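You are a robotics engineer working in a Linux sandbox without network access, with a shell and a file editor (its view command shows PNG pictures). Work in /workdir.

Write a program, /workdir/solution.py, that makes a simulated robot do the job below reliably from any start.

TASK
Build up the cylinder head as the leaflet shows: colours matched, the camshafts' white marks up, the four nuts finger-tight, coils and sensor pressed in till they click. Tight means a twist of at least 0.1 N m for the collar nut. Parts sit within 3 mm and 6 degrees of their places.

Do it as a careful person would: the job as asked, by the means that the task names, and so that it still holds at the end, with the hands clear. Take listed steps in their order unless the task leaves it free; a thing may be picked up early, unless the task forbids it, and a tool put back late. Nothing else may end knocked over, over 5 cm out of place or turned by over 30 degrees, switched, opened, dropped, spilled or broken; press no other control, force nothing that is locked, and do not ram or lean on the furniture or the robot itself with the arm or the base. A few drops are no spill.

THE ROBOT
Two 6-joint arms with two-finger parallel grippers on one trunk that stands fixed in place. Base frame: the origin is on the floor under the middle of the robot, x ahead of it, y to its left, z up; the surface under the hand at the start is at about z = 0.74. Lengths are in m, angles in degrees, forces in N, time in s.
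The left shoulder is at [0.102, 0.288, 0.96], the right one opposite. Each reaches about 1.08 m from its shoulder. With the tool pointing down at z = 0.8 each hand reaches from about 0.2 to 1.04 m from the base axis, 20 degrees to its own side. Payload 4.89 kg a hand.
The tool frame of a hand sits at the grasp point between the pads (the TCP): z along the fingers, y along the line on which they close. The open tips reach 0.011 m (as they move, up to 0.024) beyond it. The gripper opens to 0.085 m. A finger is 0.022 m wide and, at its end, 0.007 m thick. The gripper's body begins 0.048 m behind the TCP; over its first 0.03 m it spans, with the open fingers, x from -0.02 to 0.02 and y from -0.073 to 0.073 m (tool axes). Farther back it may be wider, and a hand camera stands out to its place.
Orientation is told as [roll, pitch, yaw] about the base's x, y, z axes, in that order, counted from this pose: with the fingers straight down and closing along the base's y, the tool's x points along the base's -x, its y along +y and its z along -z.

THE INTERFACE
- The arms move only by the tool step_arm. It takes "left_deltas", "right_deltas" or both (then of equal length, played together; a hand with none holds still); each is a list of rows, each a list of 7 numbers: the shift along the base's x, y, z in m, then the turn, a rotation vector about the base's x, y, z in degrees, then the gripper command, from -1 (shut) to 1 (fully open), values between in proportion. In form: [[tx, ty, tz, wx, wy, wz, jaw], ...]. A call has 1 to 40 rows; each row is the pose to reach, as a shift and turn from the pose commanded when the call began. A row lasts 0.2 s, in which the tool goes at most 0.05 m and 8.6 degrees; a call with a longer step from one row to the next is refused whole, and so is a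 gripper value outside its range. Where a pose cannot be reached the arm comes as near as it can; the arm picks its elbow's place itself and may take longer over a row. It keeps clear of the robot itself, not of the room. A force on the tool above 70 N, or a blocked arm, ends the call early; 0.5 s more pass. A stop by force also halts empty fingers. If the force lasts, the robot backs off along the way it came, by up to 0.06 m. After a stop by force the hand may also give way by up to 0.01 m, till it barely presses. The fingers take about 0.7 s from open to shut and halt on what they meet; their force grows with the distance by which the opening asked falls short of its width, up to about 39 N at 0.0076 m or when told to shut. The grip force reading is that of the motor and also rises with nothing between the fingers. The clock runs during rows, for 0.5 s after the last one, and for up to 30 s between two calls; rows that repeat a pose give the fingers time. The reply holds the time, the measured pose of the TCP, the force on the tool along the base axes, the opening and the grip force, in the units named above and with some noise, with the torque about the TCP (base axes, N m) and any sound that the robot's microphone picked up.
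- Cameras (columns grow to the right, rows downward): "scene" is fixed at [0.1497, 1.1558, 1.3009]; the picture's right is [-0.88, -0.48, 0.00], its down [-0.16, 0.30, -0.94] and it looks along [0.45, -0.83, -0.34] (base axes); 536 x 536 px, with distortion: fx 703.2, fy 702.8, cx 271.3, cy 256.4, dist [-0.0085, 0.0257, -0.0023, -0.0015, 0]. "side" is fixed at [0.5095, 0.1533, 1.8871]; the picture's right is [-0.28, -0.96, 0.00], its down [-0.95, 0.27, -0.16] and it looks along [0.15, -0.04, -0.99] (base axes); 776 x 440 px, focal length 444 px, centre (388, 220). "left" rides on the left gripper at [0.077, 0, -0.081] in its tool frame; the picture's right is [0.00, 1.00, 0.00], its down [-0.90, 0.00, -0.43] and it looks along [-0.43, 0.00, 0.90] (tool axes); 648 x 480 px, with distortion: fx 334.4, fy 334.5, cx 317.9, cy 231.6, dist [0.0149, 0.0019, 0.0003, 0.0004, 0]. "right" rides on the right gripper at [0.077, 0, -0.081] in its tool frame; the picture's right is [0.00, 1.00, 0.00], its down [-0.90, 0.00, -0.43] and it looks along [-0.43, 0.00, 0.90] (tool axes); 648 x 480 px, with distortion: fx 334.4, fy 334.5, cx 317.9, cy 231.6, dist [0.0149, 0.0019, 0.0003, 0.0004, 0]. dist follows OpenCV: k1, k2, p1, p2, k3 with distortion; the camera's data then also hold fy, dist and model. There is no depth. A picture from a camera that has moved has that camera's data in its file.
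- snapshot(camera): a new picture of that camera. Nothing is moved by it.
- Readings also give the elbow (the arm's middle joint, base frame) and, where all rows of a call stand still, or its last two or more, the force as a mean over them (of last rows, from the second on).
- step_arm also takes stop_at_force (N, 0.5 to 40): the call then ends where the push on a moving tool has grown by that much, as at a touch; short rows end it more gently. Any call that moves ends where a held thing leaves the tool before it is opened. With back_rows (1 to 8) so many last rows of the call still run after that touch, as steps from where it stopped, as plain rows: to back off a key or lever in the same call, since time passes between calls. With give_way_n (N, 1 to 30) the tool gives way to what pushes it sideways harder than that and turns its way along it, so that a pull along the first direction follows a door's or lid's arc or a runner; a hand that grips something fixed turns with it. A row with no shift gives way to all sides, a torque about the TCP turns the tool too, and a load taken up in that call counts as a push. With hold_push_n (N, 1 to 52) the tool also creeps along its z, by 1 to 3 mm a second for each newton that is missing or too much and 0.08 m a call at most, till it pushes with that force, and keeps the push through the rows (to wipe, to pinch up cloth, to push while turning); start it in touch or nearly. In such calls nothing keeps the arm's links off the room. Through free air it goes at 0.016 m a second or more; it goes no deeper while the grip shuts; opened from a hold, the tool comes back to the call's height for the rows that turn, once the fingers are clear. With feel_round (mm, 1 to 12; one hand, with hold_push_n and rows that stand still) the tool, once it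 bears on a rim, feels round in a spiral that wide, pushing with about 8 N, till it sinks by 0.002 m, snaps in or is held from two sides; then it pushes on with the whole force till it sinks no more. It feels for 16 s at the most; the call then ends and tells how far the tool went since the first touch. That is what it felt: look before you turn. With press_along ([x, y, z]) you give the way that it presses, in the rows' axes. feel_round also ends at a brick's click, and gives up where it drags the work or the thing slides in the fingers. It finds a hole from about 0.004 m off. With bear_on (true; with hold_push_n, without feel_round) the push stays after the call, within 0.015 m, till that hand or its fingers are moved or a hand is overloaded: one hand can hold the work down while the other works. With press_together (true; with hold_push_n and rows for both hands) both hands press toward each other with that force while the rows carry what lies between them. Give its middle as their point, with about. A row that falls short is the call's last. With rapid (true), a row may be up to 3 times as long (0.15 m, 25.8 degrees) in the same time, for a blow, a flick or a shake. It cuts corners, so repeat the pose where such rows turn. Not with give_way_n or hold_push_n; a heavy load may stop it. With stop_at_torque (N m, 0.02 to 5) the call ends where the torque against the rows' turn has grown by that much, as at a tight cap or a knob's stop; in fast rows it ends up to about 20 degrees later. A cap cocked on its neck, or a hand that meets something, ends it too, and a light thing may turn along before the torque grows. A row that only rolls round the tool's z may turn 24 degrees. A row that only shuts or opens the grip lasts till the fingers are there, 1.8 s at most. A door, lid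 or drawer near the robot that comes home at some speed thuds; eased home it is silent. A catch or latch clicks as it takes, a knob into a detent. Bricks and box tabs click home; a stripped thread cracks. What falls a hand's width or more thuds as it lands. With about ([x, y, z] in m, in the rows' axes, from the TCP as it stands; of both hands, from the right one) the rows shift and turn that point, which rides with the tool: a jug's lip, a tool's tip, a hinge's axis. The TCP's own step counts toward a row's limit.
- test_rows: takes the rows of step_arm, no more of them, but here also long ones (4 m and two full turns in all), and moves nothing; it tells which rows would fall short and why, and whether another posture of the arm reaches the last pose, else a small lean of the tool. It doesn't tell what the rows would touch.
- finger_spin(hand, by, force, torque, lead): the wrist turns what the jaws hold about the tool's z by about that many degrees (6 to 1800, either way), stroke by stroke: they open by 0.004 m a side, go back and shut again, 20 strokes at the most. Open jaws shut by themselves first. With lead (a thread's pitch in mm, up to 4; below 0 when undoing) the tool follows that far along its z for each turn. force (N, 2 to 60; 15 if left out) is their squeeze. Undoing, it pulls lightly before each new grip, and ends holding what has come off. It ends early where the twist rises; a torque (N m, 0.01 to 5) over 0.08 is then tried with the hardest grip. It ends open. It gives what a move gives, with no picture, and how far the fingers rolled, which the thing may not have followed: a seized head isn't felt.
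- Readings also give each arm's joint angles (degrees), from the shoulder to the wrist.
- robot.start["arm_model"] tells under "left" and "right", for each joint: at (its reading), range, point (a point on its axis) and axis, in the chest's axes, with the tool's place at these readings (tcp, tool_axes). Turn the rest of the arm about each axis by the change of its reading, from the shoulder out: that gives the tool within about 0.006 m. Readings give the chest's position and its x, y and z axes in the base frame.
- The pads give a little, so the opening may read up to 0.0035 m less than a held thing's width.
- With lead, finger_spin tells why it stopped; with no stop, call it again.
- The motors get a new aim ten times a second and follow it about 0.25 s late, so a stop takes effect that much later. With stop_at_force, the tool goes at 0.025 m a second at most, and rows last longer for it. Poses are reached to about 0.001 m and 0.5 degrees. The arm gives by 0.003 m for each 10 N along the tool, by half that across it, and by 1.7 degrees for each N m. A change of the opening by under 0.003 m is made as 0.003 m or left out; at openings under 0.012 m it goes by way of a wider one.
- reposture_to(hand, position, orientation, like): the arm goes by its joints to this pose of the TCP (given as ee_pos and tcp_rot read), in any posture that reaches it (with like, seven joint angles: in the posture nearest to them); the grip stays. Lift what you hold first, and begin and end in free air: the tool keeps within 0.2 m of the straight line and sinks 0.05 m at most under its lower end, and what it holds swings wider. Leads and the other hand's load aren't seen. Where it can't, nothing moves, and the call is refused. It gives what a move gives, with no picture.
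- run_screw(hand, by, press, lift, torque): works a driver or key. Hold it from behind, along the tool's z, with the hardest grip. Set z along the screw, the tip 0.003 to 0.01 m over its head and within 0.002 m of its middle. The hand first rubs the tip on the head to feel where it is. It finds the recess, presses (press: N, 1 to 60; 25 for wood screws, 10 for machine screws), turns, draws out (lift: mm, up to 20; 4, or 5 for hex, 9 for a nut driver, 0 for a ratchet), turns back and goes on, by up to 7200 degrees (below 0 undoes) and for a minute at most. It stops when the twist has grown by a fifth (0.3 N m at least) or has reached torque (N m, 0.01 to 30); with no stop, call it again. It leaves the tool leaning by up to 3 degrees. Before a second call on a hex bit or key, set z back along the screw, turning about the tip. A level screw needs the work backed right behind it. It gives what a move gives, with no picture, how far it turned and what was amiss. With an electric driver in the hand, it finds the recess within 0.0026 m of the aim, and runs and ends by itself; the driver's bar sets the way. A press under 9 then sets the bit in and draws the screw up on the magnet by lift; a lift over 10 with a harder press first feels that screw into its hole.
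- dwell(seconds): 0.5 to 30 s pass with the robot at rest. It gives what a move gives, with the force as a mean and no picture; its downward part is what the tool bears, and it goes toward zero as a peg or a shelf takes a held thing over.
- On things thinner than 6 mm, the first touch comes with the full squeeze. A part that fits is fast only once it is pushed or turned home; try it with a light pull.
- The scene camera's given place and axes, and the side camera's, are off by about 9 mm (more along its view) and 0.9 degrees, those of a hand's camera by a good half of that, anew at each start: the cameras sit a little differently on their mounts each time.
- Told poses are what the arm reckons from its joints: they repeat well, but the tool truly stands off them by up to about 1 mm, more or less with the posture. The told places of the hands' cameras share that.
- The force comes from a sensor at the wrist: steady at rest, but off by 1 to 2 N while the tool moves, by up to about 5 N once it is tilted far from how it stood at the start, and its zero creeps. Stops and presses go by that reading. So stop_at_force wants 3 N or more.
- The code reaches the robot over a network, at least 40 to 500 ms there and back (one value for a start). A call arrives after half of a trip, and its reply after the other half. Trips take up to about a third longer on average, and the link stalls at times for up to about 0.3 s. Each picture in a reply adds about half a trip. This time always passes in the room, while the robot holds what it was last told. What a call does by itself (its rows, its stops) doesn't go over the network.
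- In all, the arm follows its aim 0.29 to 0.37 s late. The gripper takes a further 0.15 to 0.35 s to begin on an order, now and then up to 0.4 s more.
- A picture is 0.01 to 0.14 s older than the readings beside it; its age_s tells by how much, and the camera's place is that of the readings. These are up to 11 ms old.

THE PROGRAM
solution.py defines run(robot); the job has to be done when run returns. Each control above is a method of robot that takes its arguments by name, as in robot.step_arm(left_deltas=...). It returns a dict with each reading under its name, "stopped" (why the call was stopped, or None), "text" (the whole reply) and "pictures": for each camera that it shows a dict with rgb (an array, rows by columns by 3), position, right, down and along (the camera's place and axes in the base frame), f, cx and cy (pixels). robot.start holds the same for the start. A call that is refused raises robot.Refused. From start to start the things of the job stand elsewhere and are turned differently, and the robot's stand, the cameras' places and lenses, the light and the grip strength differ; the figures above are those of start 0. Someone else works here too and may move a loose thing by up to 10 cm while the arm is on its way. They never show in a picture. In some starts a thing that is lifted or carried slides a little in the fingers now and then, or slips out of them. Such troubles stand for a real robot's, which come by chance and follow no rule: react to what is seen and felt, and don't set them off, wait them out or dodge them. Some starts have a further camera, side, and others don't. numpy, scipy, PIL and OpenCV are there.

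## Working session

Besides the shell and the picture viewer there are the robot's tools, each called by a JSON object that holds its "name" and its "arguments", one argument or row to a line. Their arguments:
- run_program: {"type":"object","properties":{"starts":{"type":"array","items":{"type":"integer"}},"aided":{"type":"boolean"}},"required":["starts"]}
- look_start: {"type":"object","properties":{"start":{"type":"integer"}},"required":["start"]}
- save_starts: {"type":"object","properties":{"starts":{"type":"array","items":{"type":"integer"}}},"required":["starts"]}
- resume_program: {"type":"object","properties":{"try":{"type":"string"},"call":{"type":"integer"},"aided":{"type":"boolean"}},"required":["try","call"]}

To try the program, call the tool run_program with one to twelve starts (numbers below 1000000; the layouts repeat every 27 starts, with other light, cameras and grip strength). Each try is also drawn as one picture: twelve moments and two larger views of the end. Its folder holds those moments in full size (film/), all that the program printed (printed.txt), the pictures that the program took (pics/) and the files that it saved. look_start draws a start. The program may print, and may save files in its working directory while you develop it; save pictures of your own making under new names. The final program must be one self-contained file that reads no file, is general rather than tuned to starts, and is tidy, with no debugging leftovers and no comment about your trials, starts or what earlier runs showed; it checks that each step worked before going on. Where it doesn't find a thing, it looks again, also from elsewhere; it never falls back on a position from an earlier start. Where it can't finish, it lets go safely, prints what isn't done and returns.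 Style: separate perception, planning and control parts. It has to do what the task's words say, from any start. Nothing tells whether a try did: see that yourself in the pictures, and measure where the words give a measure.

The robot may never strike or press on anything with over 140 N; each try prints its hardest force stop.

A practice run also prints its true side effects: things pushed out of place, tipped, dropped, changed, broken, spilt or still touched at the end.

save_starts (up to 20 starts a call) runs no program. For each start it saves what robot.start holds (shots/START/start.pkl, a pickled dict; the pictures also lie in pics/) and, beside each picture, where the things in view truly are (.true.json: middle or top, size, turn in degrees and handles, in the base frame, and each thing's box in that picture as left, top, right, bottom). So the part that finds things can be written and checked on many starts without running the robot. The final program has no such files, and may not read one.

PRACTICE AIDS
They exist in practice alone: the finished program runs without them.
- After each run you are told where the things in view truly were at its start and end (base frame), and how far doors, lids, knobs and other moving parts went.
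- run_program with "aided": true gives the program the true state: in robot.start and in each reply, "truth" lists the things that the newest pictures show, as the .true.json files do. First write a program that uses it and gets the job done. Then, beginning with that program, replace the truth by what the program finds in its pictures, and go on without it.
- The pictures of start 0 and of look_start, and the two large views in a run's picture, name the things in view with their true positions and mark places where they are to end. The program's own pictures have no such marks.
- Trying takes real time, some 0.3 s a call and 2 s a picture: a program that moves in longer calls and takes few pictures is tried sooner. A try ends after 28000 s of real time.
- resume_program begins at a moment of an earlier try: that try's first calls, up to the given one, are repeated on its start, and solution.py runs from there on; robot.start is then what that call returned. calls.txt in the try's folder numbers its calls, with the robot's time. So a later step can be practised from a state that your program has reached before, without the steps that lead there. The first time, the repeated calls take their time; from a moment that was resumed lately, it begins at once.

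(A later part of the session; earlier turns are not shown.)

{"name": "run_program", "arguments": {
  "starts": [257,258,259,260,261,262,263,264,265,266,267,268]
}}

```text
start 257: the program ran to its end; ended at 2183 s after 672 calls; force stops 0; side effects: none; picture: runs/030_start257/film.png
truly, at the start (base frame, m): red-dot tappet middle [0.611, 0.288, 0.752], turned -168.0 degrees; red-dot tappet middle [0.699, 0.405, 0.752], turned -15.0 degrees; red-dot tappet middle [0.669, 0.361, 0.752], turned -97.0 degrees; red-dot tappet middle [0.782, -0.151, 0.752], turned 98.0 degrees; red-band camshaft middle [0.834, 0.284, 0.771], turned -86.0 degrees; blue-dot tappet middle [0.72, 0.292, 0.752], turned -49.0 degrees; blue-dot tappet middle [0.676, 0.085, 0.752], turned -18.0 degrees; blue-dot tappet middle [0.666, 0.154, 0.752], turned 79.0 degrees; blue-dot tappet middle [0.719, 0.188, 0.752], turned -43.0 degrees; blue-band camshaft middle [0.987, 0.24, 0.759], turned 80.0 degrees; bearing bridge middle [0.927, -0.102, 0.75], turned 104.0 degrees; bearing bridge middle [0.878, -0.207, 0.75], turned -81.0 degrees; collar nut middle [0.721, -0.239, 0.747], turned -28.0 degrees; collar nut middle [0.682, -0.254, 0.747], turned 20.0 degrees; collar nut middle [0.698, -0.049, 0.747], turned 132.0 degrees; collar nut middle [1.112, -0.323, 0.747], turned 71.0 degrees
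truly, at the end (base frame, m): red-dot tappet middle [0.779, -0.037, 0.803], turned 107.0 degrees; red-dot tappet middle [0.779, -0.003, 0.803], turned -37.0 degrees; red-dot tappet middle [0.779, 0.053, 0.803], turned -172.0 degrees; red-dot tappet middle [0.779, 0.087, 0.803], turned -174.0 degrees; red-band camshaft middle [0.779, 0.017, 0.829], turned -90.0 degrees; blue-dot tappet middle [0.851, -0.003, 0.803], turned -102.0 degrees; blue-dot tappet middle [0.851, 0.087, 0.803], turned -95.0 degrees; blue-dot tappet middle [0.851, 0.053, 0.803], turned 21.0 degrees; blue-dot tappet middle [0.851, -0.037, 0.803], turned 7.0 degrees; blue-band camshaft middle [0.851, 0.017, 0.829], turned -90.0 degrees; bearing bridge middle [0.816, 0.115, 0.839], turned 90.0 degrees; bearing bridge middle [0.816, -0.065, 0.839], turned -90.0 degrees; collar nut middle [0.755, 0.115, 0.856], turned -66.0 degrees; collar nut middle [0.875, -0.065, 0.856], turned 35.0 degrees; collar nut middle [0.875, 0.115, 0.856], turned -87.0 degrees; collar nut middle [0.755, -0.065, 0.856], turned 72.0 degrees
The cylinder head is built up.

start 258: the program ran to its end; ended at 1943 s after 537 calls; force stops 0; side effects: none; picture: runs/030_start258/film.png
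truly, at the start (base frame, m): red-dot tappet middle [0.645, 0.299, 0.752], turned 101.0 degrees; red-dot tappet middle [0.705, 0.147, 0.752], turned -136.0 degrees; red-dot tappet middle [0.616, 0.15, 0.752], turned -60.0 degrees; red-dot tappet middle [0.695, -0.033, 0.752], turned -172.0 degrees; red-band camshaft middle [0.745, 0.308, 0.759], turned 81.0 degrees; blue-dot tappet middle [0.66, 0.223, 0.752], turned -90.0 degrees; blue-dot tappet middle [0.639, 0.367, 0.752], turned 144.0 degrees; blue-dot tappet middle [1.005, 0.338, 0.752], turned 11.0 degrees; blue-dot tappet middle [0.681, 0.088, 0.752], turned 147.0 degrees; blue-band camshaft middle [0.926, 0.292, 0.771], turned -90.0 degrees; bearing bridge middle [0.951, 0.005, 0.75], turned -16.0 degrees; bearing bridge middle [0.663, -0.178, 0.75], turned 13.0 degrees; collar nut middle [0.72, -0.092, 0.747], turned 45.0 degrees; collar nut middle [0.632, -0.013, 0.747], turned 131.0 degrees; collar nut middle [0.737, -0.333, 0.747], turned 121.0 degrees; collar nut middle [0.862, -0.304, 0.747], turned -9.0 degrees
truly, at the end (base frame, m): red-dot tappet middle [0.779, -0.003, 0.803], turned 35.0 degrees; red-dot tappet middle [0.779, -0.037, 0.803], turned 132.0 degrees; red-dot tappet middle [0.779, 0.053, 0.803], turned -111.0 degrees; red-dot tappet middle [0.779, 0.087, 0.803], turned 95.0 degrees; red-band camshaft middle [0.779, 0.016, 0.829], turned -90.0 degrees; blue-dot tappet middle [0.851, -0.037, 0.803], turned -37.0 degrees; blue-dot tappet middle [0.851, -0.003, 0.803], turned 73.0 degrees; blue-dot tappet middle [0.851, 0.053, 0.803], turned -49.0 degrees; blue-dot tappet middle [0.851, 0.087, 0.803], turned 72.0 degrees; blue-band camshaft middle [0.851, 0.017, 0.829], turned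 -90.0 degrees; bearing bridge middle [0.815, -0.065, 0.839], turned 90.0 degrees; bearing bridge middle [0.815, 0.114, 0.839], turned 90.0 degrees; collar nut middle [0.875, 0.115, 0.856], turned 156.0 degrees; collar nut middle [0.755, 0.115, 0.856], turned 116.0 degrees; collar nut middle [0.755, -0.065, 0.856], turned 146.0 degrees; collar nut middle [0.875, -0.065, 0.856], turned -25.0 degrees
The cylinder head is built up.

start 259: the program ran to its end; ended at 1746 s after 518 calls; force stops 0; side effects: none; picture: runs/030_start259/film.png
truly, at the start (base frame, m): red-dot tappet middle [0.573, 0.107, 0.752], turned 75.0 degrees; red-dot tappet middle [0.63, 0.179, 0.752], turned -104.0 degrees; red-dot tappet middle [0.54, 0.205, 0.752], turned -50.0 degrees; red-dot tappet middle [0.62, -0.136, 0.752], turned -66.0 degrees; red-band camshaft middle [0.584, 0.454, 0.759], turned -131.0 degrees; blue-dot tappet middle [0.555, 0.299, 0.752], turned 159.0 degrees; blue-dot tappet middle [0.952, 0.12, 0.752], turned -42.0 degrees; blue-dot tappet middle [0.844, 0.106, 0.752], turned -76.0 degrees; blue-dot tappet middle [0.553, -0.075, 0.752], turned 140.0 degrees; blue-band camshaft middle [0.817, 0.304, 0.771], turned -99.0 degrees; bearing bridge middle [0.673, -0.195, 0.75], turned -97.0 degrees; bearing bridge middle [0.818, -0.382, 0.75], turned 101.0 degrees; collar nut middle [0.841, 0.042, 0.747], turned 130.0 degrees; collar nut middle [0.545, -0.23, 0.747], turned 91.0 degrees; collar nut middle [0.895, -0.177, 0.747], turned 20.0 degrees; collar nut middle [0.605, -0.051, 0.747], turned 112.0 degrees
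truly, at the end (base frame, m): red-dot tappet middle [0.679, 0.087, 0.803], turned 3.0 degrees; red-dot tappet middle [0.679, -0.037, 0.803], turned -173.0 degrees; red-dot tappet middle [0.679, -0.003, 0.803], turned -100.0 degrees; red-dot tappet middle [0.679, 0.053, 0.803], turned -71.0 degrees; red-band camshaft middle [0.679, 0.017, 0.829], turned -90.0 degrees; blue-dot tappet middle [0.751, -0.003, 0.803], turned 101.0 degrees; blue-dot tappet middle [0.751, 0.053, 0.803], turned -88.0 degrees; blue-dot tappet middle [0.751, 0.087, 0.803], turned -150.0 degrees; blue-dot tappet middle [0.751, -0.037, 0.803], turned 82.0 degrees; blue-band camshaft middle [0.751, 0.018, 0.829], turned -90.0 degrees; bearing bridge middle [0.715, 0.115, 0.839], turned -90.0 degrees; bearing bridge middle [0.715, -0.065, 0.839], turned -90.0 degrees; collar nut middle [0.775, 0.115, 0.856], turned 112.0 degrees; collar nut middle [0.655, -0.065, 0.856], turned 89.0 degrees; collar nut middle [0.775, -0.065, 0.856], turned 22.0 degrees; collar nut middle [0.655, 0.115, 0.856], turned -108.0 degrees
The cylinder head is built up.

start 260: the program ran to its end; ended at 1622 s after 497 calls; force stops 0; side effects: none; picture: runs/030_start260/film.png
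truly, at the start (base frame, m): red-dot tappet middle [0.432, 0.04, 0.752], turned 175.0 degrees; red-dot tappet middle [0.322, -0.084, 0.752], turned 158.0 degrees; red-dot tappet middle [0.326, -0.233, 0.752], turned 49.0 degrees; red-dot tappet middle [0.33, 0.053, 0.752], turned 80.0 degrees; red-band camshaft middle [0.504, 0.042, 0.771], turned -90.0 degrees; blue-dot tappet middle [0.371, -0.002, 0.752], turned -90.0 degrees; blue-dot tappet middle [0.699, 0.03, 0.752], turned -78.0 degrees; blue-dot tappet middle [0.309, 0.112, 0.752], turned -77.0 degrees; blue-dot tappet middle [0.383, 0.179, 0.752], turned -63.0 degrees; blue-band camshaft middle [0.576, 0.042, 0.771], turned -90.0 degrees; bearing bridge middle [0.434, -0.435, 0.75], turned 74.0 degrees; bearing bridge middle [0.468, -0.64, 0.75], turned -117.0 degrees; collar nut middle [0.352, -0.666, 0.747], turned -88.0 degrees; collar nut middle [0.311, -0.513, 0.747], turned 48.0 degrees; collar nut middle [0.643, -0.301, 0.747], turned -152.0 degrees; collar nut middle [0.472, -0.363, 0.747], turned 166.0 degrees
truly, at the end (base frame, m): red-dot tappet middle [0.429, -0.197, 0.803], turned -153.0 degrees; red-dot tappet middle [0.429, -0.287, 0.803], turned 37.0 degrees; red-dot tappet middle [0.429, -0.163, 0.803], turned 4.0 degrees; red-dot tappet middle [0.429, -0.253, 0.803], turned 93.0 degrees; red-band camshaft middle [0.429, -0.233, 0.829], turned -90.0 degrees; blue-dot tappet middle [0.501, -0.163, 0.803], turned -45.0 degrees; blue-dot tappet middle [0.501, -0.287, 0.803], turned 160.0 degrees; blue-dot tappet middle [0.501, -0.197, 0.803], turned -62.0 degrees; blue-dot tappet middle [0.501, -0.253, 0.803], turned -48.0 degrees; blue-band camshaft middle [0.501, -0.233, 0.829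], turned -90.0 degrees; bearing bridge middle [0.465, -0.135, 0.839], turned 90.0 degrees; bearing bridge middle [0.465, -0.315, 0.839], turned -90.0 degrees; collar nut middle [0.525, -0.315, 0.856], turned -25.0 degrees; collar nut middle [0.405, -0.315, 0.856], turned 56.0 degrees; collar nut middle [0.405, -0.135, 0.856], turned -153.0 degrees; collar nut middle [0.525, -0.135, 0.856], turned -89.0 degrees
The cylinder head is built up.

start 261: the program ran to its end; ended at 1733 s after 512 calls; force stops 0; side effects: none; picture: runs/030_start261/film.png
truly, at the start (base frame, m): red-dot tappet middle [0.629, 0.1, 0.752], turned -86.0 degrees; red-dot tappet middle [0.632, -0.012, 0.752], turned -7.0 degrees; red-dot tappet middle [0.693, 0.141, 0.752], turned -35.0 degrees; red-dot tappet middle [0.643, -0.169, 0.752], turned 3.0 degrees; red-band camshaft middle [0.805, 0.136, 0.771], turned -86.0 degrees; blue-dot tappet middle [0.639, 0.166, 0.752], turned -10.0 degrees; blue-dot tappet middle [0.904, -0.017, 0.752], turned -77.0 degrees; blue-dot tappet middle [0.572, 0.014, 0.752], turned -3.0 degrees; blue-dot tappet middle [0.697, 0.038, 0.752], turned -114.0 degrees; blue-band camshaft middle [0.877, 0.141, 0.771], turned -86.0 degrees; bearing bridge middle [0.783, -0.315, 0.75], turned 84.0 degrees; bearing bridge middle [0.906, -0.178, 0.75], turned 171.0 degrees; collar nut middle [0.597, -0.306, 0.747], turned 58.0 degrees; collar nut middle [0.967, -0.3, 0.747], turned 84.0 degrees; collar nut middle [0.902, -0.295, 0.747], turned -91.0 degrees; collar nut middle [0.659, -0.306, 0.747], turned -53.0 degrees
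truly, at the end (base frame, m): red-dot tappet middle [0.729, -0.097, 0.803], turned -57.0 degrees; red-dot tappet middle [0.729, -0.187, 0.803], turned 58.0 degrees; red-dot tappet middle [0.729, -0.153, 0.803], turned -10.0 degrees; red-dot tappet middle [0.729, -0.063, 0.803], turned 80.0 degrees; red-band camshaft middle [0.729, -0.133, 0.829], turned -90.0 degrees; blue-dot tappet middle [0.801, -0.153, 0.803], turned 15.0 degrees; blue-dot tappet middle [0.801, -0.063, 0.803], turned -30.0 degrees; blue-dot tappet middle [0.801, -0.097, 0.803], turned 22.0 degrees; blue-dot tappet middle [0.801, -0.187, 0.803], turned -74.0 degrees; blue-band camshaft middle [0.801, -0.133, 0.829], turned -90.0 degrees; bearing bridge middle [0.765, -0.214, 0.839], turned 90.0 degrees; bearing bridge middle [0.764, -0.034, 0.839], turned 90.0 degrees; collar nut middle [0.705, -0.215, 0.856], turned -154.0 degrees; collar nut middle [0.825, -0.215, 0.856], turned 92.0 degrees; collar nut middle [0.705, -0.035, 0.856], turned -93.0 degrees; collar nut middle [0.825, -0.035, 0.856], turned -40.0 degrees
The cylinder head is built up.

start 262: the program ran to its end; ended at 1768 s after 510 calls; force stops 0; side effects: none; picture: runs/030_start262/film.png
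truly, at the start (base frame, m): red-dot tappet middle [0.751, 0.247, 0.752], turned 63.0 degrees; red-dot tappet middle [0.722, 0.151, 0.752], turned -73.0 degrees; red-dot tappet middle [0.709, -0.038, 0.752], turned -90.0 degrees; red-dot tappet middle [0.682, -0.111, 0.752], turned -58.0 degrees; red-band camshaft middle [0.867, 0.246, 0.771], turned -88.0 degrees; blue-dot tappet middle [0.698, 0.045, 0.752], turned 65.0 degrees; blue-dot tappet middle [0.687, 0.208, 0.752], turned -178.0 degrees; blue-dot tappet middle [0.745, 0.337, 0.752], turned -53.0 degrees; blue-dot tappet middle [0.671, -0.206, 0.752], turned 174.0 degrees; blue-band camshaft middle [0.939, 0.249, 0.771], turned -88.0 degrees; bearing bridge middle [0.971, -0.005, 0.75], turned -121.0 degrees; bearing bridge middle [0.785, -0.412, 0.75], turned 85.0 degrees; collar nut middle [0.756, -0.178, 0.747], turned -3.0 degrees; collar nut middle [0.687, -0.466, 0.747], turned 41.0 degrees; collar nut middle [0.757, -0.269, 0.747], turned -21.0 degrees; collar nut middle [0.717, -0.26, 0.747], turned 63.0 degrees
truly, at the end (base frame, m): red-dot tappet middle [0.779, -0.053, 0.803], turned 1.0 degrees; red-dot tappet middle [0.779, 0.003, 0.803], turned -124.0 degrees; red-dot tappet middle [0.779, 0.037, 0.803], turned 174.0 degrees; red-dot tappet middle [0.779, -0.087, 0.803], turned -124.0 degrees; red-band camshaft middle [0.779, -0.034, 0.829], turned -90.0 degrees; blue-dot tappet middle [0.851, 0.037, 0.803], turned -6.0 degrees; blue-dot tappet middle [0.851, 0.003, 0.803], turned 134.0 degrees; blue-dot tappet middle [0.851, -0.053, 0.803], turned -125.0 degrees; blue-dot tappet middle [0.851, -0.087, 0.803], turned -106.0 degrees; blue-band camshaft middle [0.851, -0.033, 0.829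], turned -90.0 degrees; bearing bridge middle [0.815, -0.115, 0.839], turned -90.0 degrees; bearing bridge middle [0.816, 0.065, 0.839], turned 90.0 degrees; collar nut middle [0.875, 0.065, 0.856], turned 80.0 degrees; collar nut middle [0.755, -0.115, 0.856], turned 27.0 degrees; collar nut middle [0.755, 0.065, 0.856], turned -17.0 degrees; collar nut middle [0.875, -0.115, 0.856], turned 65.0 degrees
The cylinder head is built up.

start 263: the program ran to its end; ended at 1979 s after 580 calls; force stops 0; side effects: none; picture: runs/030_start263/film.png
truly, at the start (base frame, m): red-dot tappet middle [0.722, 0.322, 0.752], turned -168.0 degrees; red-dot tappet middle [0.649, 0.094, 0.752], turned -90.0 degrees; red-dot tappet middle [0.76, 0.274, 0.752], turned -130.0 degrees; red-dot tappet middle [0.679, 0.027, 0.752], turned -5.0 degrees; red-band camshaft middle [0.907, 0.216, 0.771], turned -72.0 degrees; blue-dot tappet middle [0.793, 0.154, 0.752], turned -25.0 degrees; blue-dot tappet middle [0.717, 0.373, 0.752], turned -106.0 degrees; blue-dot tappet middle [0.947, -0.021, 0.752], turned 51.0 degrees; blue-dot tappet middle [0.717, 0.182, 0.752], turned 87.0 degrees; blue-band camshaft middle [0.976, 0.238, 0.771], turned -72.0 degrees; bearing bridge middle [0.768, -0.171, 0.75], turned -91.0 degrees; bearing bridge middle [0.977, -0.193, 0.75], turned -145.0 degrees; collar nut middle [0.695, 0.137, 0.747], turned 15.0 degrees; collar nut middle [0.658, -0.146, 0.747], turned 104.0 degrees; collar nut middle [0.706, -0.39, 0.747], turned -156.0 degrees; collar nut middle [0.709, -0.079, 0.747], turned -173.0 degrees
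truly, at the end (base frame, m): red-dot tappet middle [0.779, -0.053, 0.803], turned 130.0 degrees; red-dot tappet middle [0.779, -0.087, 0.803], turned -23.0 degrees; red-dot tappet middle [0.779, 0.003, 0.803], turned 176.0 degrees; red-dot tappet middle [0.779, 0.037, 0.803], turned 58.0 degrees; red-band camshaft middle [0.779, -0.034, 0.829], turned -90.0 degrees; blue-dot tappet middle [0.851, 0.037, 0.803], turned -100.0 degrees; blue-dot tappet middle [0.851, 0.003, 0.803], turned 159.0 degrees; blue-dot tappet middle [0.851, -0.053, 0.803], turned 32.0 degrees; blue-dot tappet middle [0.851, -0.087, 0.803], turned 148.0 degrees; blue-band camshaft middle [0.851, -0.034, 0.829], turned -90.0 degrees; bearing bridge middle [0.815, -0.116, 0.839], turned -90.0 degrees; bearing bridge middle [0.815, 0.065, 0.839], turned -90.0 degrees; collar nut middle [0.875, -0.115, 0.856], turned -10.0 degrees; collar nut middle [0.755, 0.065, 0.856], turned 102.0 degrees; collar nut middle [0.755, -0.115, 0.856], turned -152.0 degrees; collar nut middle [0.875, 0.065, 0.856], turned 156.0 degrees
The cylinder head is built up.

start 264: the program ran to its end; ended at 1914 s after 589 calls; force stops 0; side effects: none; picture: runs/030_start264/film.png
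truly, at the start (base frame, m): red-dot tappet middle [0.644, 0.053, 0.752], turned 111.0 degrees; red-dot tappet middle [0.999, 0.161, 0.752], turned -172.0 degrees; red-dot tappet middle [1.001, 0.09, 0.752], turned 64.0 degrees; red-dot tappet middle [0.735, 0.132, 0.752], turned 174.0 degrees; red-band camshaft middle [0.854, 0.192, 0.771], turned -90.0 degrees; blue-dot tappet middle [0.975, -0.037, 0.752], turned -69.0 degrees; blue-dot tappet middle [0.668, 0.169, 0.752], turned -175.0 degrees; blue-dot tappet middle [0.737, 0.219, 0.752], turned 97.0 degrees; blue-dot tappet middle [0.745, 0.294, 0.752], turned -100.0 degrees; blue-band camshaft middle [0.926, 0.192, 0.771], turned -90.0 degrees; bearing bridge middle [0.793, -0.524, 0.75], turned 36.0 degrees; bearing bridge middle [0.868, -0.268, 0.75], turned 141.0 degrees; collar nut middle [0.754, -0.262, 0.747], turned -158.0 degrees; collar nut middle [0.971, -0.371, 0.747], turned 65.0 degrees; collar nut middle [0.629, -0.129, 0.747], turned -59.0 degrees; collar nut middle [1.028, -0.362, 0.747], turned 174.0 degrees
truly, at the end (base frame, m): red-dot tappet middle [0.779, -0.013, 0.803], turned 172.0 degrees; red-dot tappet middle [0.779, -0.103, 0.803], turned 130.0 degrees; red-dot tappet middle [0.779, -0.047, 0.803], turned 85.0 degrees; red-dot tappet middle [0.779, -0.137, 0.803], turned -120.0 degrees; red-band camshaft middle [0.779, -0.083, 0.829], turned -90.0 degrees; blue-dot tappet middle [0.851, -0.103, 0.803], turned -8.0 degrees; blue-dot tappet middle [0.851, -0.013, 0.803], turned -118.0 degrees; blue-dot tappet middle [0.851, -0.137, 0.803], turned -23.0 degrees; blue-dot tappet middle [0.851, -0.047, 0.803], turned 168.0 degrees; blue-band camshaft middle [0.851, -0.083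, 0.829], turned -90.0 degrees; bearing bridge middle [0.815, -0.165, 0.839], turned 90.0 degrees; bearing bridge middle [0.815, 0.015, 0.839], turned 90.0 degrees; collar nut middle [0.755, 0.015, 0.856], turned -151.0 degrees; collar nut middle [0.875, -0.165, 0.856], turned 82.0 degrees; collar nut middle [0.875, 0.015, 0.856], turned -53.0 degrees; collar nut middle [0.755, -0.165, 0.856], turned 170.0 degrees
The cylinder head is built up.

start 265: the program ran to its end; ended at 1719 s after 512 calls; force stops 0; side effects: none; picture: runs/030_start265/film.png
truly, at the start (base frame, m): red-dot tappet middle [0.588, 0.263, 0.752], turned 27.0 degrees; red-dot tappet middle [0.563, 0.035, 0.752], turned -119.0 degrees; red-dot tappet middle [0.541, 0.314, 0.752], turned 17.0 degrees; red-dot tappet middle [0.58, 0.402, 0.752], turned -95.0 degrees; red-band camshaft middle [0.778, 0.303, 0.771], turned -104.0 degrees; blue-dot tappet middle [0.605, 0.209, 0.752], turned -113.0 degrees; blue-dot tappet middle [0.661, 0.215, 0.752], turned -49.0 degrees; blue-dot tappet middle [0.644, 0.294, 0.752], turned -88.0 degrees; blue-dot tappet middle [0.552, 0.093, 0.752], turned -107.0 degrees; blue-band camshaft middle [0.9, 0.242, 0.759], turned 81.0 degrees; bearing bridge middle [0.86, -0.033, 0.75], turned -158.0 degrees; bearing bridge middle [0.906, -0.35, 0.75], turned -179.0 degrees; collar nut middle [0.676, -0.368, 0.747], turned -135.0 degrees; collar nut middle [0.567, -0.385, 0.747], turned 25.0 degrees; collar nut middle [0.879, -0.186, 0.747], turned -73.0 degrees; collar nut middle [0.763, -0.39, 0.747], turned 128.0 degrees
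truly, at the end (base frame, m): red-dot tappet middle [0.679, -0.037, 0.803], turned 81.0 degrees; red-dot tappet middle [0.679, 0.087, 0.803], turned -62.0 degrees; red-dot tappet middle [0.679, 0.053, 0.803], turned -30.0 degrees; red-dot tappet middle [0.679, -0.003, 0.803], turned -170.0 degrees; red-band camshaft middle [0.679, 0.016, 0.829], turned -90.0 degrees; blue-dot tappet middle [0.751, 0.053, 0.803], turned -85.0 degrees; blue-dot tappet middle [0.751, -0.037, 0.803], turned -5.0 degrees; blue-dot tappet middle [0.751, -0.003, 0.803], turned -151.0 degrees; blue-dot tappet middle [0.751, 0.087, 0.803], turned -57.0 degrees; blue-band camshaft middle [0.751, 0.017, 0.829], turned -90.0 degrees; bearing bridge middle [0.715, 0.115, 0.839], turned -90.0 degrees; bearing bridge middle [0.715, -0.065, 0.839], turned -90.0 degrees; collar nut middle [0.655, 0.115, 0.856], turned -137.0 degrees; collar nut middle [0.775, -0.065, 0.856], turned 36.0 degrees; collar nut middle [0.775, 0.115, 0.856], turned -67.0 degrees; collar nut middle [0.655, -0.065, 0.856], turned 3.0 degrees
The cylinder head is built up.

start 266: the program ran to its end; ended at 1972 s after 612 calls; force stops 0; side effects: none; picture: runs/030_start266/film.png
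truly, at the start (base frame, m): red-dot tappet middle [0.666, 0.254, 0.752], turned -42.0 degrees; red-dot tappet middle [0.732, 0.269, 0.752], turned -85.0 degrees; red-dot tappet middle [0.927, 0.094, 0.752], turned 24.0 degrees; red-dot tappet middle [0.665, 0.162, 0.752], turned 2.0 degrees; red-band camshaft middle [0.855, 0.301, 0.771], turned -96.0 degrees; blue-dot tappet middle [0.629, 0.395, 0.752], turned -7.0 degrees; blue-dot tappet middle [0.629, -0.015, 0.752], turned -124.0 degrees; blue-dot tappet middle [0.754, 0.408, 0.752], turned 40.0 degrees; blue-dot tappet middle [0.835, -0.158, 0.752], turned -75.0 degrees; blue-band camshaft middle [0.927, 0.293, 0.771], turned -96.0 degrees; bearing bridge middle [0.729, -0.407, 0.75], turned -56.0 degrees; bearing bridge middle [0.947, -0.099, 0.75], turned 147.0 degrees; collar nut middle [0.737, -0.185, 0.747], turned 14.0 degrees; collar nut middle [0.87, -0.234, 0.747], turned 118.0 degrees; collar nut middle [0.702, 0.076, 0.747], turned 32.0 degrees; collar nut middle [0.706, -0.294, 0.747], turned -166.0 degrees
truly, at the end (base frame, m): red-dot tappet middle [0.779, -0.003, 0.803], turned -99.0 degrees; red-dot tappet middle [0.779, 0.053, 0.803], turned -140.0 degrees; red-dot tappet middle [0.779, 0.087, 0.803], turned 119.0 degrees; red-dot tappet middle [0.779, -0.037, 0.803], turned -81.0 degrees; red-band camshaft middle [0.779, 0.017, 0.829], turned -90.0 degrees; blue-dot tappet middle [0.851, -0.003, 0.803], turned -81.0 degrees; blue-dot tappet middle [0.851, -0.037, 0.803], turned -158.0 degrees; blue-dot tappet middle [0.851, 0.053, 0.803], turned -44.0 degrees; blue-dot tappet middle [0.851, 0.087, 0.803], turned 50.0 degrees; blue-band camshaft middle [0.851, 0.018, 0.829],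 turned -90.0 degrees; bearing bridge middle [0.815, -0.064, 0.839], turned -90.0 degrees; bearing bridge middle [0.815, 0.115, 0.839], turned 90.0 degrees; collar nut middle [0.755, 0.115, 0.856], turned -48.0 degrees; collar nut middle [0.875, -0.065, 0.856], turned -55.0 degrees; collar nut middle [0.875, 0.115, 0.856], turned 6.0 degrees; collar nut middle [0.755, -0.065, 0.856], turned -152.0 degrees
Not done: blue camshaft

start 267: the program ran to its end; ended at 1800 s after 559 calls; force stops 0; side effects: none; picture: runs/030_start267/film.png
truly, at the start (base frame, m): red-dot tappet middle [0.591, 0.109, 0.752], turned 178.0 degrees; red-dot tappet middle [0.561, 0.257, 0.752], turned -144.0 degrees; red-dot tappet middle [0.608, -0.27, 0.752], turned 178.0 degrees; red-dot tappet middle [0.538, 0.021, 0.752], turned 39.0 degrees; red-band camshaft middle [0.751, 0.15, 0.771], turned -91.0 degrees; blue-dot tappet middle [0.566, -0.089, 0.752], turned -39.0 degrees; blue-dot tappet middle [0.655, 0.059, 0.752], turned -72.0 degrees; blue-dot tappet middle [0.531, -0.038, 0.752], turned -176.0 degrees; blue-dot tappet middle [0.555, -0.261, 0.752], turned -89.0 degrees; blue-band camshaft middle [0.899, 0.071, 0.759], turned -87.0 degrees; bearing bridge middle [0.844, -0.344, 0.75], turned -70.0 degrees; bearing bridge middle [0.854, -0.137, 0.75], turned -175.0 degrees; collar nut middle [0.533, -0.448, 0.747], turned -56.0 degrees; collar nut middle [0.618, -0.484, 0.747], turned -126.0 degrees; collar nut middle [0.741, -0.34, 0.747], turned 154.0 degrees; collar nut middle [0.655, -0.292, 0.747], turned -93.0 degrees
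truly, at the end (base frame, m): red-dot tappet middle [0.679, -0.097, 0.803], turned -156.0 degrees; red-dot tappet middle [0.679, -0.153, 0.803], turned -128.0 degrees; red-dot tappet middle [0.679, -0.063, 0.803], turned -90.0 degrees; red-dot tappet middle [0.679, -0.187, 0.803], turned 98.0 degrees; red-band camshaft middle [0.679, -0.133, 0.829], turned -90.0 degrees; blue-dot tappet middle [0.751, -0.063, 0.803], turned 35.0 degrees; blue-dot tappet middle [0.751, -0.187, 0.803], turned -16.0 degrees; blue-dot tappet middle [0.751, -0.097, 0.803], turned -142.0 degrees; blue-dot tappet middle [0.751, -0.153, 0.803], turned -31.0 degrees; blue-band camshaft middle [0.751, -0.133, 0.829], turned -90.0 degrees; bearing bridge middle [0.715, -0.215, 0.839], turned -90.0 degrees; bearing bridge middle [0.716, -0.035, 0.839], turned 90.0 degrees; collar nut middle [0.775, -0.215, 0.856], turned -25.0 degrees; collar nut middle [0.655, -0.215, 0.856], turned -93.0 degrees; collar nut middle [0.655, -0.035, 0.856], turned 146.0 degrees; collar nut middle [0.775, -0.035, 0.856], turned -26.0 degrees
The cylinder head is built up.

start 268: the program ran to its end; ended at 2241 s after 640 calls; force stops 0; side effects: none; picture: runs/030_start268/film.png
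truly, at the start (base frame, m): red-dot tappet middle [0.611, 0.01, 0.752], turned -36.0 degrees; red-dot tappet middle [0.656, 0.06, 0.752], turned 140.0 degrees; red-dot tappet middle [0.707, -0.034, 0.752], turned -9.0 degrees; red-dot tappet middle [0.996, 0.019, 0.752], turned 13.0 degrees; red-band camshaft middle [1.006, 0.194, 0.759], turned 84.0 degrees; blue-dot tappet middle [0.729, 0.316, 0.752], turned 109.0 degrees; blue-dot tappet middle [0.663, 0.157, 0.752], turned 100.0 degrees; blue-dot tappet middle [0.617, 0.291, 0.752], turned 151.0 degrees; blue-dot tappet middle [0.615, -0.138, 0.752], turned 37.0 degrees; blue-band camshaft middle [0.805, 0.39, 0.758], turned 171.0 degrees; bearing bridge middle [0.865, -0.205, 0.75], turned -90.0 degrees; bearing bridge middle [0.737, -0.24, 0.75], turned 1.0 degrees; collar nut middle [0.655, -0.42, 0.747], turned -153.0 degrees; collar nut middle [0.667, -0.17, 0.747], turned -80.0 degrees; collar nut middle [0.604, -0.217, 0.747], turned 136.0 degrees; collar nut middle [0.963, -0.261, 0.747], turned -162.0 degrees
truly, at the end (base frame, m): red-dot tappet middle [0.779, 0.003, 0.803], turned -66.0 degrees; red-dot tappet middle [0.779, -0.087, 0.803], turned 71.0 degrees; red-dot tappet middle [0.779, 0.037, 0.803], turned -97.0 degrees; red-dot tappet middle [0.779, -0.053, 0.803], turned 3.0 degrees; red-band camshaft middle [0.779, -0.033, 0.829], turned -90.0 degrees; blue-dot tappet middle [0.851, 0.003, 0.803], turned 38.0 degrees; blue-dot tappet middle [0.851, -0.087, 0.803], turned 162.0 degrees; blue-dot tappet middle [0.851, -0.053, 0.803], turned 161.0 degrees; blue-dot tappet middle [0.851, 0.037, 0.803], turned -15.0 degrees; blue-band camshaft middle [0.851, -0.034, 0.829], turned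 -90.0 degrees; bearing bridge middle [0.816, 0.065, 0.839], turned -90.0 degrees; bearing bridge middle [0.815, -0.115, 0.839], turned -90.0 degrees; collar nut middle [0.755, -0.115, 0.856], turned -153.0 degrees; collar nut middle [0.875, 0.065, 0.856], turned -54.0 degrees; collar nut middle [0.875, -0.115, 0.856], turned 125.0 degrees; collar nut middle [0.755, 0.065, 0.856], turned -138.0 degrees
The cylinder head is built up.
```

```bash
cd /workdir; ls runs | tail -15; ls runs/030_start266; cat runs/030_start266/printed.txt; tail -30 runs/030_start266/calls.txt | cut -c1-220; ls runs/030_start266/pics | tail -10
```

```text
029_start254
029_start255
029_start256
030_start257
030_start258
030_start259
030_start260
030_start261
030_start262
030_start263
030_start264
030_start265
030_start266
030_start267
030_start268
calls.txt
film
film.png
pics
printed.txt
solution.py
Not done: blue camshaft
583 1908.7 s step_arm
584 1911.1 s step_arm
585 1912.3 s step_arm
586 1913.6 s step_arm
587 1915.3 s step_arm
588 1917.6 s step_arm
589 1919.6 s step_arm
590 1919.7 s snapshot
591 1922.1 s step_arm
592 1922.1 s snapshot
593 1927.2 s step_arm
594 1927.2 s snapshot
595 1929.9 s step_arm
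596 1930.0 s snapshot
597 1932.3 s step_arm
598 1932.4 s snapshot
599 1937.8 s step_arm
600 1939.5 s step_arm
601 1944.7 s step_arm
602 1944.8 s snapshot
603 1949.0 s step_arm
604 1949.0 s snapshot
605 1953.5 s step_arm
606 1953.6 s snapshot
607 1956.0 s step_arm
608 1956.0 s snapshot
609 1961.2 s step_arm
610 1966.7 s step_arm
611 1966.7 s snapshot
612 1972.4 s step_arm
662_left.json
662_left.png
664_left.json
664_left.png
666_left.json
666_left.png
668_left.json
668_left.png
671_right.json
671_right.png
```

```bash
cd /workdir; cat src/80_job.py
```

```text
# ======================================================================================
# CONTROL: taking, carrying and placing parts
# ======================================================================================

class Handler(Lookout):
    """Takes parts and puts them down.

    held is the part in the hand, and hold the tool's pose in that part's frame. berth is the room that it is
    given when carried, which grows once it has met something.
    """

    def __init__(self, robot):
        super().__init__(robot)
        self.held, self.hold, self.width, self.berth = None, None, None, None

    def inspect(self, thing, move=None):
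        """Looks at a part from close by, to take its pose anew and to see that its neighbours are still there."""
        wishes = dict(arms=[move.arm], wrist=move.arm.kinematics.solve(move.take)[0][5]) if move else {}
        plain = thing.kind.sway < 1 and thing.kind.lies_as_usual(thing.pose)
        views = self.look_round(thing.middle, close_range(thing.kind), (10,) if plain else (10, 35), **wishes)
        if views and not self.scene.track(thing, views):
            self.lose(thing)
        if thing.kind in CAMSHAFTS.values():
            self.scene.check_ends(thing, views)
        elif views and thing.kind in PARTS:
            self.scene.check_way_up(thing, views)
        log('inspected', thing.kind.name, thing.middle * 1000, thing.pose[2, :3])  #dev
        for other in self.scene.forget_gone(views):
            self.lose(other)
        for cradle in self.scene.loose(CRADLE):
            self.scene.refresh(cradle, views)
        if views and any(map(self.scene.missing, PARTS)):
            self.scene.search(views)
        return views

    def lose(self, thing, why="was not where it had been", weight=1):
        """Looks for a thing anew whose place is in doubt, and breaks off the present move."""
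        if thing in self.scene.things:
            self.scene.things.remove(thing)
        if thing.kind in PARTS:
            self.look_for(thing.kind, thing.middle)
        else:
            self.scene.search(self.look_round(thing.middle, (0.4, 0.44, 0.36), (8, 28)))
        raise Trouble(f"a {thing.kind.name} {why}", weight)

    def approach(self, thing, move, views):
        """Brings the open fingers over a part and adds a last look at it to the views. Tells whether the move still fits."""
        arm, before = move.arm, thing.pose
        top = place(thing.pose, thing.kind.skin)
        top = top[np.linalg.norm((top - move.take[:3, 3])[:, :2], axis=1) < 0.07, 2].max(initial=0.0)
        rise = max(top + 0.022 - place(move.take, fingertip(move.width) * EZ)[2], 0.025)
        self.travel(arm, arm.planner.drawn_in(drawn_back(move.take, rise), 4 * MM), opening=move.opening)
        views.append(arm.look())
        if views[-1].shows(thing.middle[None], self.scene.solids(thing))[0] and not self.scene.track(thing, views[-1:]):
            self.lose(thing)
        if not self.scene.track(thing, views):
            del views[:-1]
            return False
        log('last look', (thing.pose[:3, 3] - before[:3, 3]) * 1000)  #dev
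        if apart(before, thing.pose)[0] > 2.5 * MM:
            log('MOVED')  #dev
            return False
        if apart(before, thing.pose)[1] > 6:
            thing.pose = shifted(before, thing.pose[:3, 3] - before[:3, 3])
        move.take = thing.pose @ inverse(before) @ move.take
        return True

    def take_hold(self, thing, move):
        """Brings the open fingers round a part and shuts them."""
        arm, take = move.arm, move.take
        met = arm.close_in(take, 18 * MM)
        if not met:
            arm.grip(0.0)
        if met or not -4 * MM < arm.opening - move.width < 3 * MM:
            log('MISSED', met, arm.opening, move.width)  #dev
            arm.barred.append(take)
            arm.grip(max(move.opening, arm.opening + 3 * MM))
            arm.withdraw()
            self.lose(thing)
        self.held, self.hold, self.width, self.berth = thing, move.hold, arm.opening, 10 * MM
        arm.load = tuple(moved(thing.kind.solids, inverse(self.hold)))

    def lift_off(self):
        """Lifts the part just taken, but leaves it where it is if it sticks."""
        arm, thing = self.active, self.held
        start = arm.aim
        stuck = arm.rise(0.012, 0.004, stop_at_force=30)
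        self.check_grip()
        if stuck:
            arm.slide(start, 0.004, stop_at_force=10)
            arm.barred.append(start)
            self.let_go()
            raise Trouble(f"a {thing.kind.name} sticks", 3)

    def check_grip(self):
        """Makes sure that the part is still in the fingers; else looks for it."""
        arm, thing = self.active, self.held
        thing.pose = arm.pose @ inverse(self.hold)
        if arm.opening < 6 * MM:
            log('DROPPED', thing.kind.name, thing.middle * 1000)  #dev
            self.held, arm.load = None, ()
            arm.rise(0.05)
            self.lose(thing)

    def let_go(self):
        arm, thing = self.active, self.held
        thing.pose = arm.pose @ inverse(self.hold)
        arm.grip(max(self.width, min(arm.opening, self.width + 2 * MM)) + HANDLING[thing.kind].release)
        self.held, arm.load = None, ()
        arm.withdraw()

    def carry(self, target):
        arm = self.active
        way = low_way(arm, arm.aim, target, self.held, self.hold, self.scene, self.obstacles(arm, self.held), self.berth)
        if way is None: log('ODD: no low way')  #dev
        try:
            self.travel(arm, target, self.held, way=way)
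        except Trouble:
            self.berth = min(self.berth + 20 * MM, 50 * MM)
            raise
        finally:
            self.check_grip()

    def hover(self, goal, rise):
        """Carries the held part to this height above its goal and takes a new measure of how it is held."""
        arm = self.active
        for _ in range(3):
            self.carry(arm.planner.drawn_in(shifted(goal @ self.hold, rise * EZ), MM))
            view = arm.look()
            before, hold = self.hold, held_pose(self.held.kind, self.hold, view)
            if hold is not None:
                self.hold = hold
                arm.load = tuple(moved(self.held.kind.solids, inverse(hold)))
            if np.less(apart(before, self.hold), (5 * MM, 6)).all():
                break
        return view

    def put_down(self, goal):
        arm, thing = self.active, self.held
        self.hover(goal, 0.02 if thing.kind in CAMSHAFTS.values() else 0.012)
        arm.slide(shifted(goal @ self.hold, 0.005 * EZ))
        arm.feel_down(0.014, 3.5, 1.2 * MM)
        self.check_grip()
        self.let_go()
        if not thing.kind.stays(goal):
            self.lose(thing)

    def shove(self, thing):
        """Slides a part that can't be taken where it lies to where it has more room."""
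        plan = plan_shove(self.scene, self.arms, thing)
        if plan is None:
            self.lose(thing, "can't be taken", 4)
        arm, opening, start, shift = plan
        log('SHOVE', thing.kind.name, thing.middle * 1000, shift * 1000, arm.side, opening, round(angle_between(start[:3, 2], -EZ)))  #dev
        self.travel(arm, arm.planner.drawn_in(drawn_back(start, 0.035), 2 * MM), opening=opening)
        arm.barred.append(start)
        if not arm.close_in(start, 18 * MM):
            arm.grip(0.0)
            arm.slide(shifted(start, shift), 0.005, stop_at_force=12)
            thing.pose = shifted(thing.pose, (arm.pose[:3, 3] - start[:3, 3]) * [1, 1, 0])
            arm.follow(shifted(arm.aim, -(0 if opening else 4 * MM) * unit(shift))[None], opening)
        arm.withdraw()
        self.lose(thing)

    def free_hand(self):
        """After a mishap, puts a part that is still held down on the bench."""
        if self.held:
            self.active.grip(0.0)
            self.check_grip()
            goal = plan_put_down(self.scene, self.arms, self.active, self.held, self.hold, self.width)
            if goal is None:
                self.active.feel_down(0.2, 3.5, 4 * MM)
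                self.let_go()
            else:
                self.put_down(goal)


# ======================================================================================
# CONTROL: the assembly
# ======================================================================================

NUT_TWIST = 0.25
PRESS_FORCES = (18, 28, 38, 50)
ROLL_LIMIT = 3.0
PATIENCE = 24


class Job(Handler):
    def handiest_arms(self):
        return sorted(self.arms, key=lambda arm: arm is not self.active)

    def next_part(self, seat):
        """The loose part of the seat's kind that is best taken next, with its move if there is one."""
        if not self.scene.loose(seat.kind):
            self.look_for(seat.kind, self.scene.head[:3, 3])
            raise Trouble(f"a {seat.kind.name} had to be looked for")
        plans = []
        for thing in sorted(self.scene.loose(seat.kind), key=lambda thing: np.linalg.norm(thing.middle - self.scene.head[:3, 3])):
            move = plan_move(self.scene, self.arms, thing, seat)
            if (move and move.final) or thing.middle[2] > self.scene.head[2, 3]:
                return thing, move
            plans.append((thing, move))
        return min(plans, key=lambda plan: plan[1] is None)

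    def bring(self, seat):
        """Moves a part to the seat, or one step nearer to that."""
        thing, move = self.next_part(seat)
        if thing.kind in CAMSHAFTS.values() and move and not move.final:
            for cradle in self.scene.loose(CRADLE):
                self.inspect(cradle)
        views = self.inspect(thing, move)
        for _ in range(3):
            move = plan_move(self.scene, self.arms, thing, seat)
            if move is None:
                return self.shove(thing)
            log('==', seat.name, move.arm.side, 'cost', round(move.cost, 1), 'final', move.final, 'lean', round(angle_between(move.take[:3, 2], -EZ)), round(angle_between((move.goal @ move.hold)[:3, 2], -EZ)), 'to', move.goal[2, :3])  #dev
            if self.approach(thing, move, views):
                break
        else:
            self.lose(thing)
        self.take_hold(thing, move)
        self.lift_off()
        if move.final:
            self.insert(seat, move.goal)
        else:
            self.put_down(move.goal)

    def lower_into(self, seat, goal):
        """Lowers the held part into its seat as far as it goes without force."""
        arm, handling = self.active, HANDLING[seat.kind]
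        for pause in handling.pauses[:-1]:
            self.hover(goal, handling.entry + pause)
        for _ in range(3):
            view = self.hover(goal, handling.entry + handling.pauses[-1])
            head = self.scene.head_in(view, solids_of(self.scene.things))
            log('head seen off by', (head[:3, 3] - self.scene.head[:3, 3]) * 1000)  #dev
            home = shifted(goal, place(head, seat.pose[:3, 3]) - goal[:3, 3]) @ self.hold
            arm.settle(shifted(home, (handling.entry + 0.003) * EZ))
            self.check_grip()
            arm.feel_down(handling.entry + 0.007, handling.push, 2 * MM)
            self.check_grip()
            log('lowered', (arm.pose[:3, 3] - home[:3, 3]) * 1000, arm.force)  #dev
            if arm.pose[2, 3] - home[2, 3] < handling.stand:
                return
            caught = "sank" in str(arm.press(10, feel_round=2.5))
            self.check_grip()
            log('FELT ROUND', (arm.pose[:3, 3] - home[:3, 3]) * 1000, arm.force, caught)  #dev
            if arm.pose[2, 3] - home[2, 3] < handling.stand + caught * MM:
                return
            arm.rise(handling.entry + 0.012 - (arm.pose[2, 3] - home[2, 3]))
        arm.barred.append(home)
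        raise Trouble(f"the {seat.name} does not go in")

    def insert(self, seat, goal):
        arm, thing = self.active, self.held
        arm.clicked = False
        self.lower_into(seat, goal)
        thing.seat = seat
        if seat.kind is NUT:
            self.held, arm.load = None, ()
            return self.screw_down(thing)
        self.let_go()
        thing.pose, thing.finished = shifted(goal, seat.proud * EZ), False
        self.confirm(thing, [arm.look()])

    def confirm(self, thing, views):
        """Makes sure that a part sits in its seat, with a closer look if these views leave doubt."""
        if not (views and self.scene.sits(thing, views)):
            views = self.look_round(thing.middle, close_range(thing.kind), (12, 32))
            if views and not self.scene.sits(thing, views):
                self.lose(thing)
        if thing.kind in CAMSHAFTS.values():
            log('roll', angle_between(thing.pose[:3, 0], EZ))  #dev
            thing.finished = angle_between(thing.pose[:3, 0], EZ) < ROLL_LIMIT
        elif not thing.seat.proud:
            thing.finished = True

    def finish(self, thing):
        """Does what is left to do on a part that sits in its seat."""
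        if thing.kind is NUT:
            self.reach_for(thing, plan_spin(self.scene, self.handiest_arms(), thing), 0.024, 0.02)
            self.active.feel_down(0.02, 4, 3 * MM)
            self.screw_down(thing)
        elif thing.kind in (SENSOR, COIL):
            self.press_home(thing)
        else:
            self.confirm(thing, self.look_round(thing.middle, close_range(thing.kind), (10, 30)))
            if not thing.finished:
                self.true_up(thing)

    def reach_for(self, thing, plan, opening, rise):
        """Goes to this height above a planned tool pose at a part in the head, and gives that pose."""
        if plan is None:
            raise Trouble(f"the {thing.seat.name} can't be reached")
        arm, T = plan
        self.travel(arm, shifted(T, rise * EZ), opening=opening)
        arm.settle(shifted(T, rise * EZ))
        return T

    def true_up(self, thing):
        """Rolls a camshaft in its saddles by one stroke towards marks up."""
        plan = plan_roll(self.scene, self.handiest_arms(), thing)
        if plan is None:
            raise Trouble(f"the {thing.kind.name} can't be rolled in place", 5)
        arm, opening, stroke = plan
        log('TRUE UP', angle_between(thing.pose[:3, 0], EZ), 'stroke', round(apart(stroke[0], stroke[-1])[1], 1), 'opening', opening, 'leans', angle_between(stroke[[0, -1], :3, 2], -EZ))  #dev
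        self.travel(arm, arm.planner.drawn_in(drawn_back(stroke[0], 0.04), 2 * MM), opening=opening)
        arm.settle(drawn_back(stroke[0], 0.018))
        met = arm.close_in(stroke[0], 15 * MM)
        if not met:
            arm.grip(0.0)
        if met or arm.opening < opening / 2:
            arm.barred += [stroke[0]] * (1 if met else 4)
        else:
            arm.follow(stroke[1:] @ inverse(stroke[0]) @ arm.aim, hold=1, stop_at_force=20)
        arm.grip(opening)
        arm.withdraw()

    def screw_down(self, thing):
        """Spins the nut between the fingers down its stud till it is tight."""
        arm, rolled, tight = self.active, 0.0, False
        home = self.scene.head @ thing.seat.pose
        turns = max(thing.pose[2, 3] - home[2, 3], 0.0) / THREAD_PITCH
        while rolled < 3200 and not tight:
            angle, stopped = arm.spin(1200, torque=NUT_TWIST)
            rolled, tight = rolled + max(angle, 150), "twist" in str(stopped)
        log('spun', rolled, stopped, round(turns * 360))  #dev
        arm.grip(0.021)
        arm.rise(0.045)
        thing.pose, thing.finished = home, tight and rolled > 360 * (turns - 1.5)
        if not thing.finished:
            self.lose(thing)

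    def press_home(self, thing):
        """Presses on top of a part with the shut fingers till it clicks."""
        home = self.reach_for(thing, plan_press(self.scene, self.handiest_arms(), thing), 0.0, 0.012)
        arm = self.active
        arm.feel_down(0.017, 4, 2 * MM)
        log('touched', (arm.pose[:3, 3] - home[:3, 3]) * 1000)  #dev
        if arm.pose[2, 3] > home[2, 3] - 3 * MM:
            for force in PRESS_FORCES:
                arm.press(force)
                if arm.clicked:
                    break
            log('pressed', force, arm.clicked, (arm.pose[:3, 3] - home[:3, 3]) * 1000)  #dev
        depth = home[2, 3] - arm.pose[2, 3]
        arm.rise(0.05)
        thing.finished, arm.clicked = -0.8 * MM < depth < 3 * MM or arm.clicked, False
        if not thing.finished:
            self.lose(thing)
        thing.pose = self.scene.head @ thing.seat.pose

    def fill(self, seat):
        patience, last = PATIENCE, "it did not come right"
        while patience > 0 and not self.is_done(seat):
            try:
                self.free_hand()
                thing = self.scene.part_in(seat)
                if thing is None:
                    self.bring(seat)
                else:
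                    self.finish(thing)
                patience -= 1
            except MISHAPS as trouble:
                isinstance(trouble, Trouble) or log('ODD ' + _tb.format_exc())  #dev
                patience, last = patience - getattr(trouble, "weight", 3), trouble
        if not self.is_done(seat):
            raise Trouble(f"the {seat.name} could not be fitted: {last}")

    def is_done(self, seat):
        thing = self.scene and self.scene.part_in(seat)
        return bool(thing and thing.finished)

    def look_over(self, seats):
        """Checks the parts in these seats from above."""
        views = self.look_round(self.scene.head[:3, 3] + 0.02 * EZ, (0.25, 0.29, 0.33), (8, 28))
        for thing in filter(None, map(self.scene.part_in, seats)):
            self.confirm(thing, views)

    def build(self):
        for number, stage in enumerate(STAGES):
            shafts = [seat for earlier in STAGES[:number] for seat in earlier if seat.kind in CAMSHAFTS.values()]
            for _ in range(3):
                for seat in shafts + stage:
                    self.fill(seat)
                with suppress(*MISHAPS):
                    self.look_over(shafts + stage)
                if all(map(self.is_done, shafts + stage)):
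                    break

    def stand_clear(self):
        """Puts down what is still held and takes the hands away."""
        for _ in range(3):
            with suppress(*MISHAPS):
                self.free_hand()
                return self.active and self.park(self.active)


def run(robot):
    job = Job(robot)
    try:
        job.survey()
        job.build()
    except Exception as trouble:
        log(_tb.format_exc())  #dev
        print(f"Stopped: {trouble}.")
    job.stand_clear()
    left = [seat.name for seat in SEATS if not job.is_done(seat)]
    print("Not done: " + ", ".join(left) if left else "The cylinder head is built up.")
```

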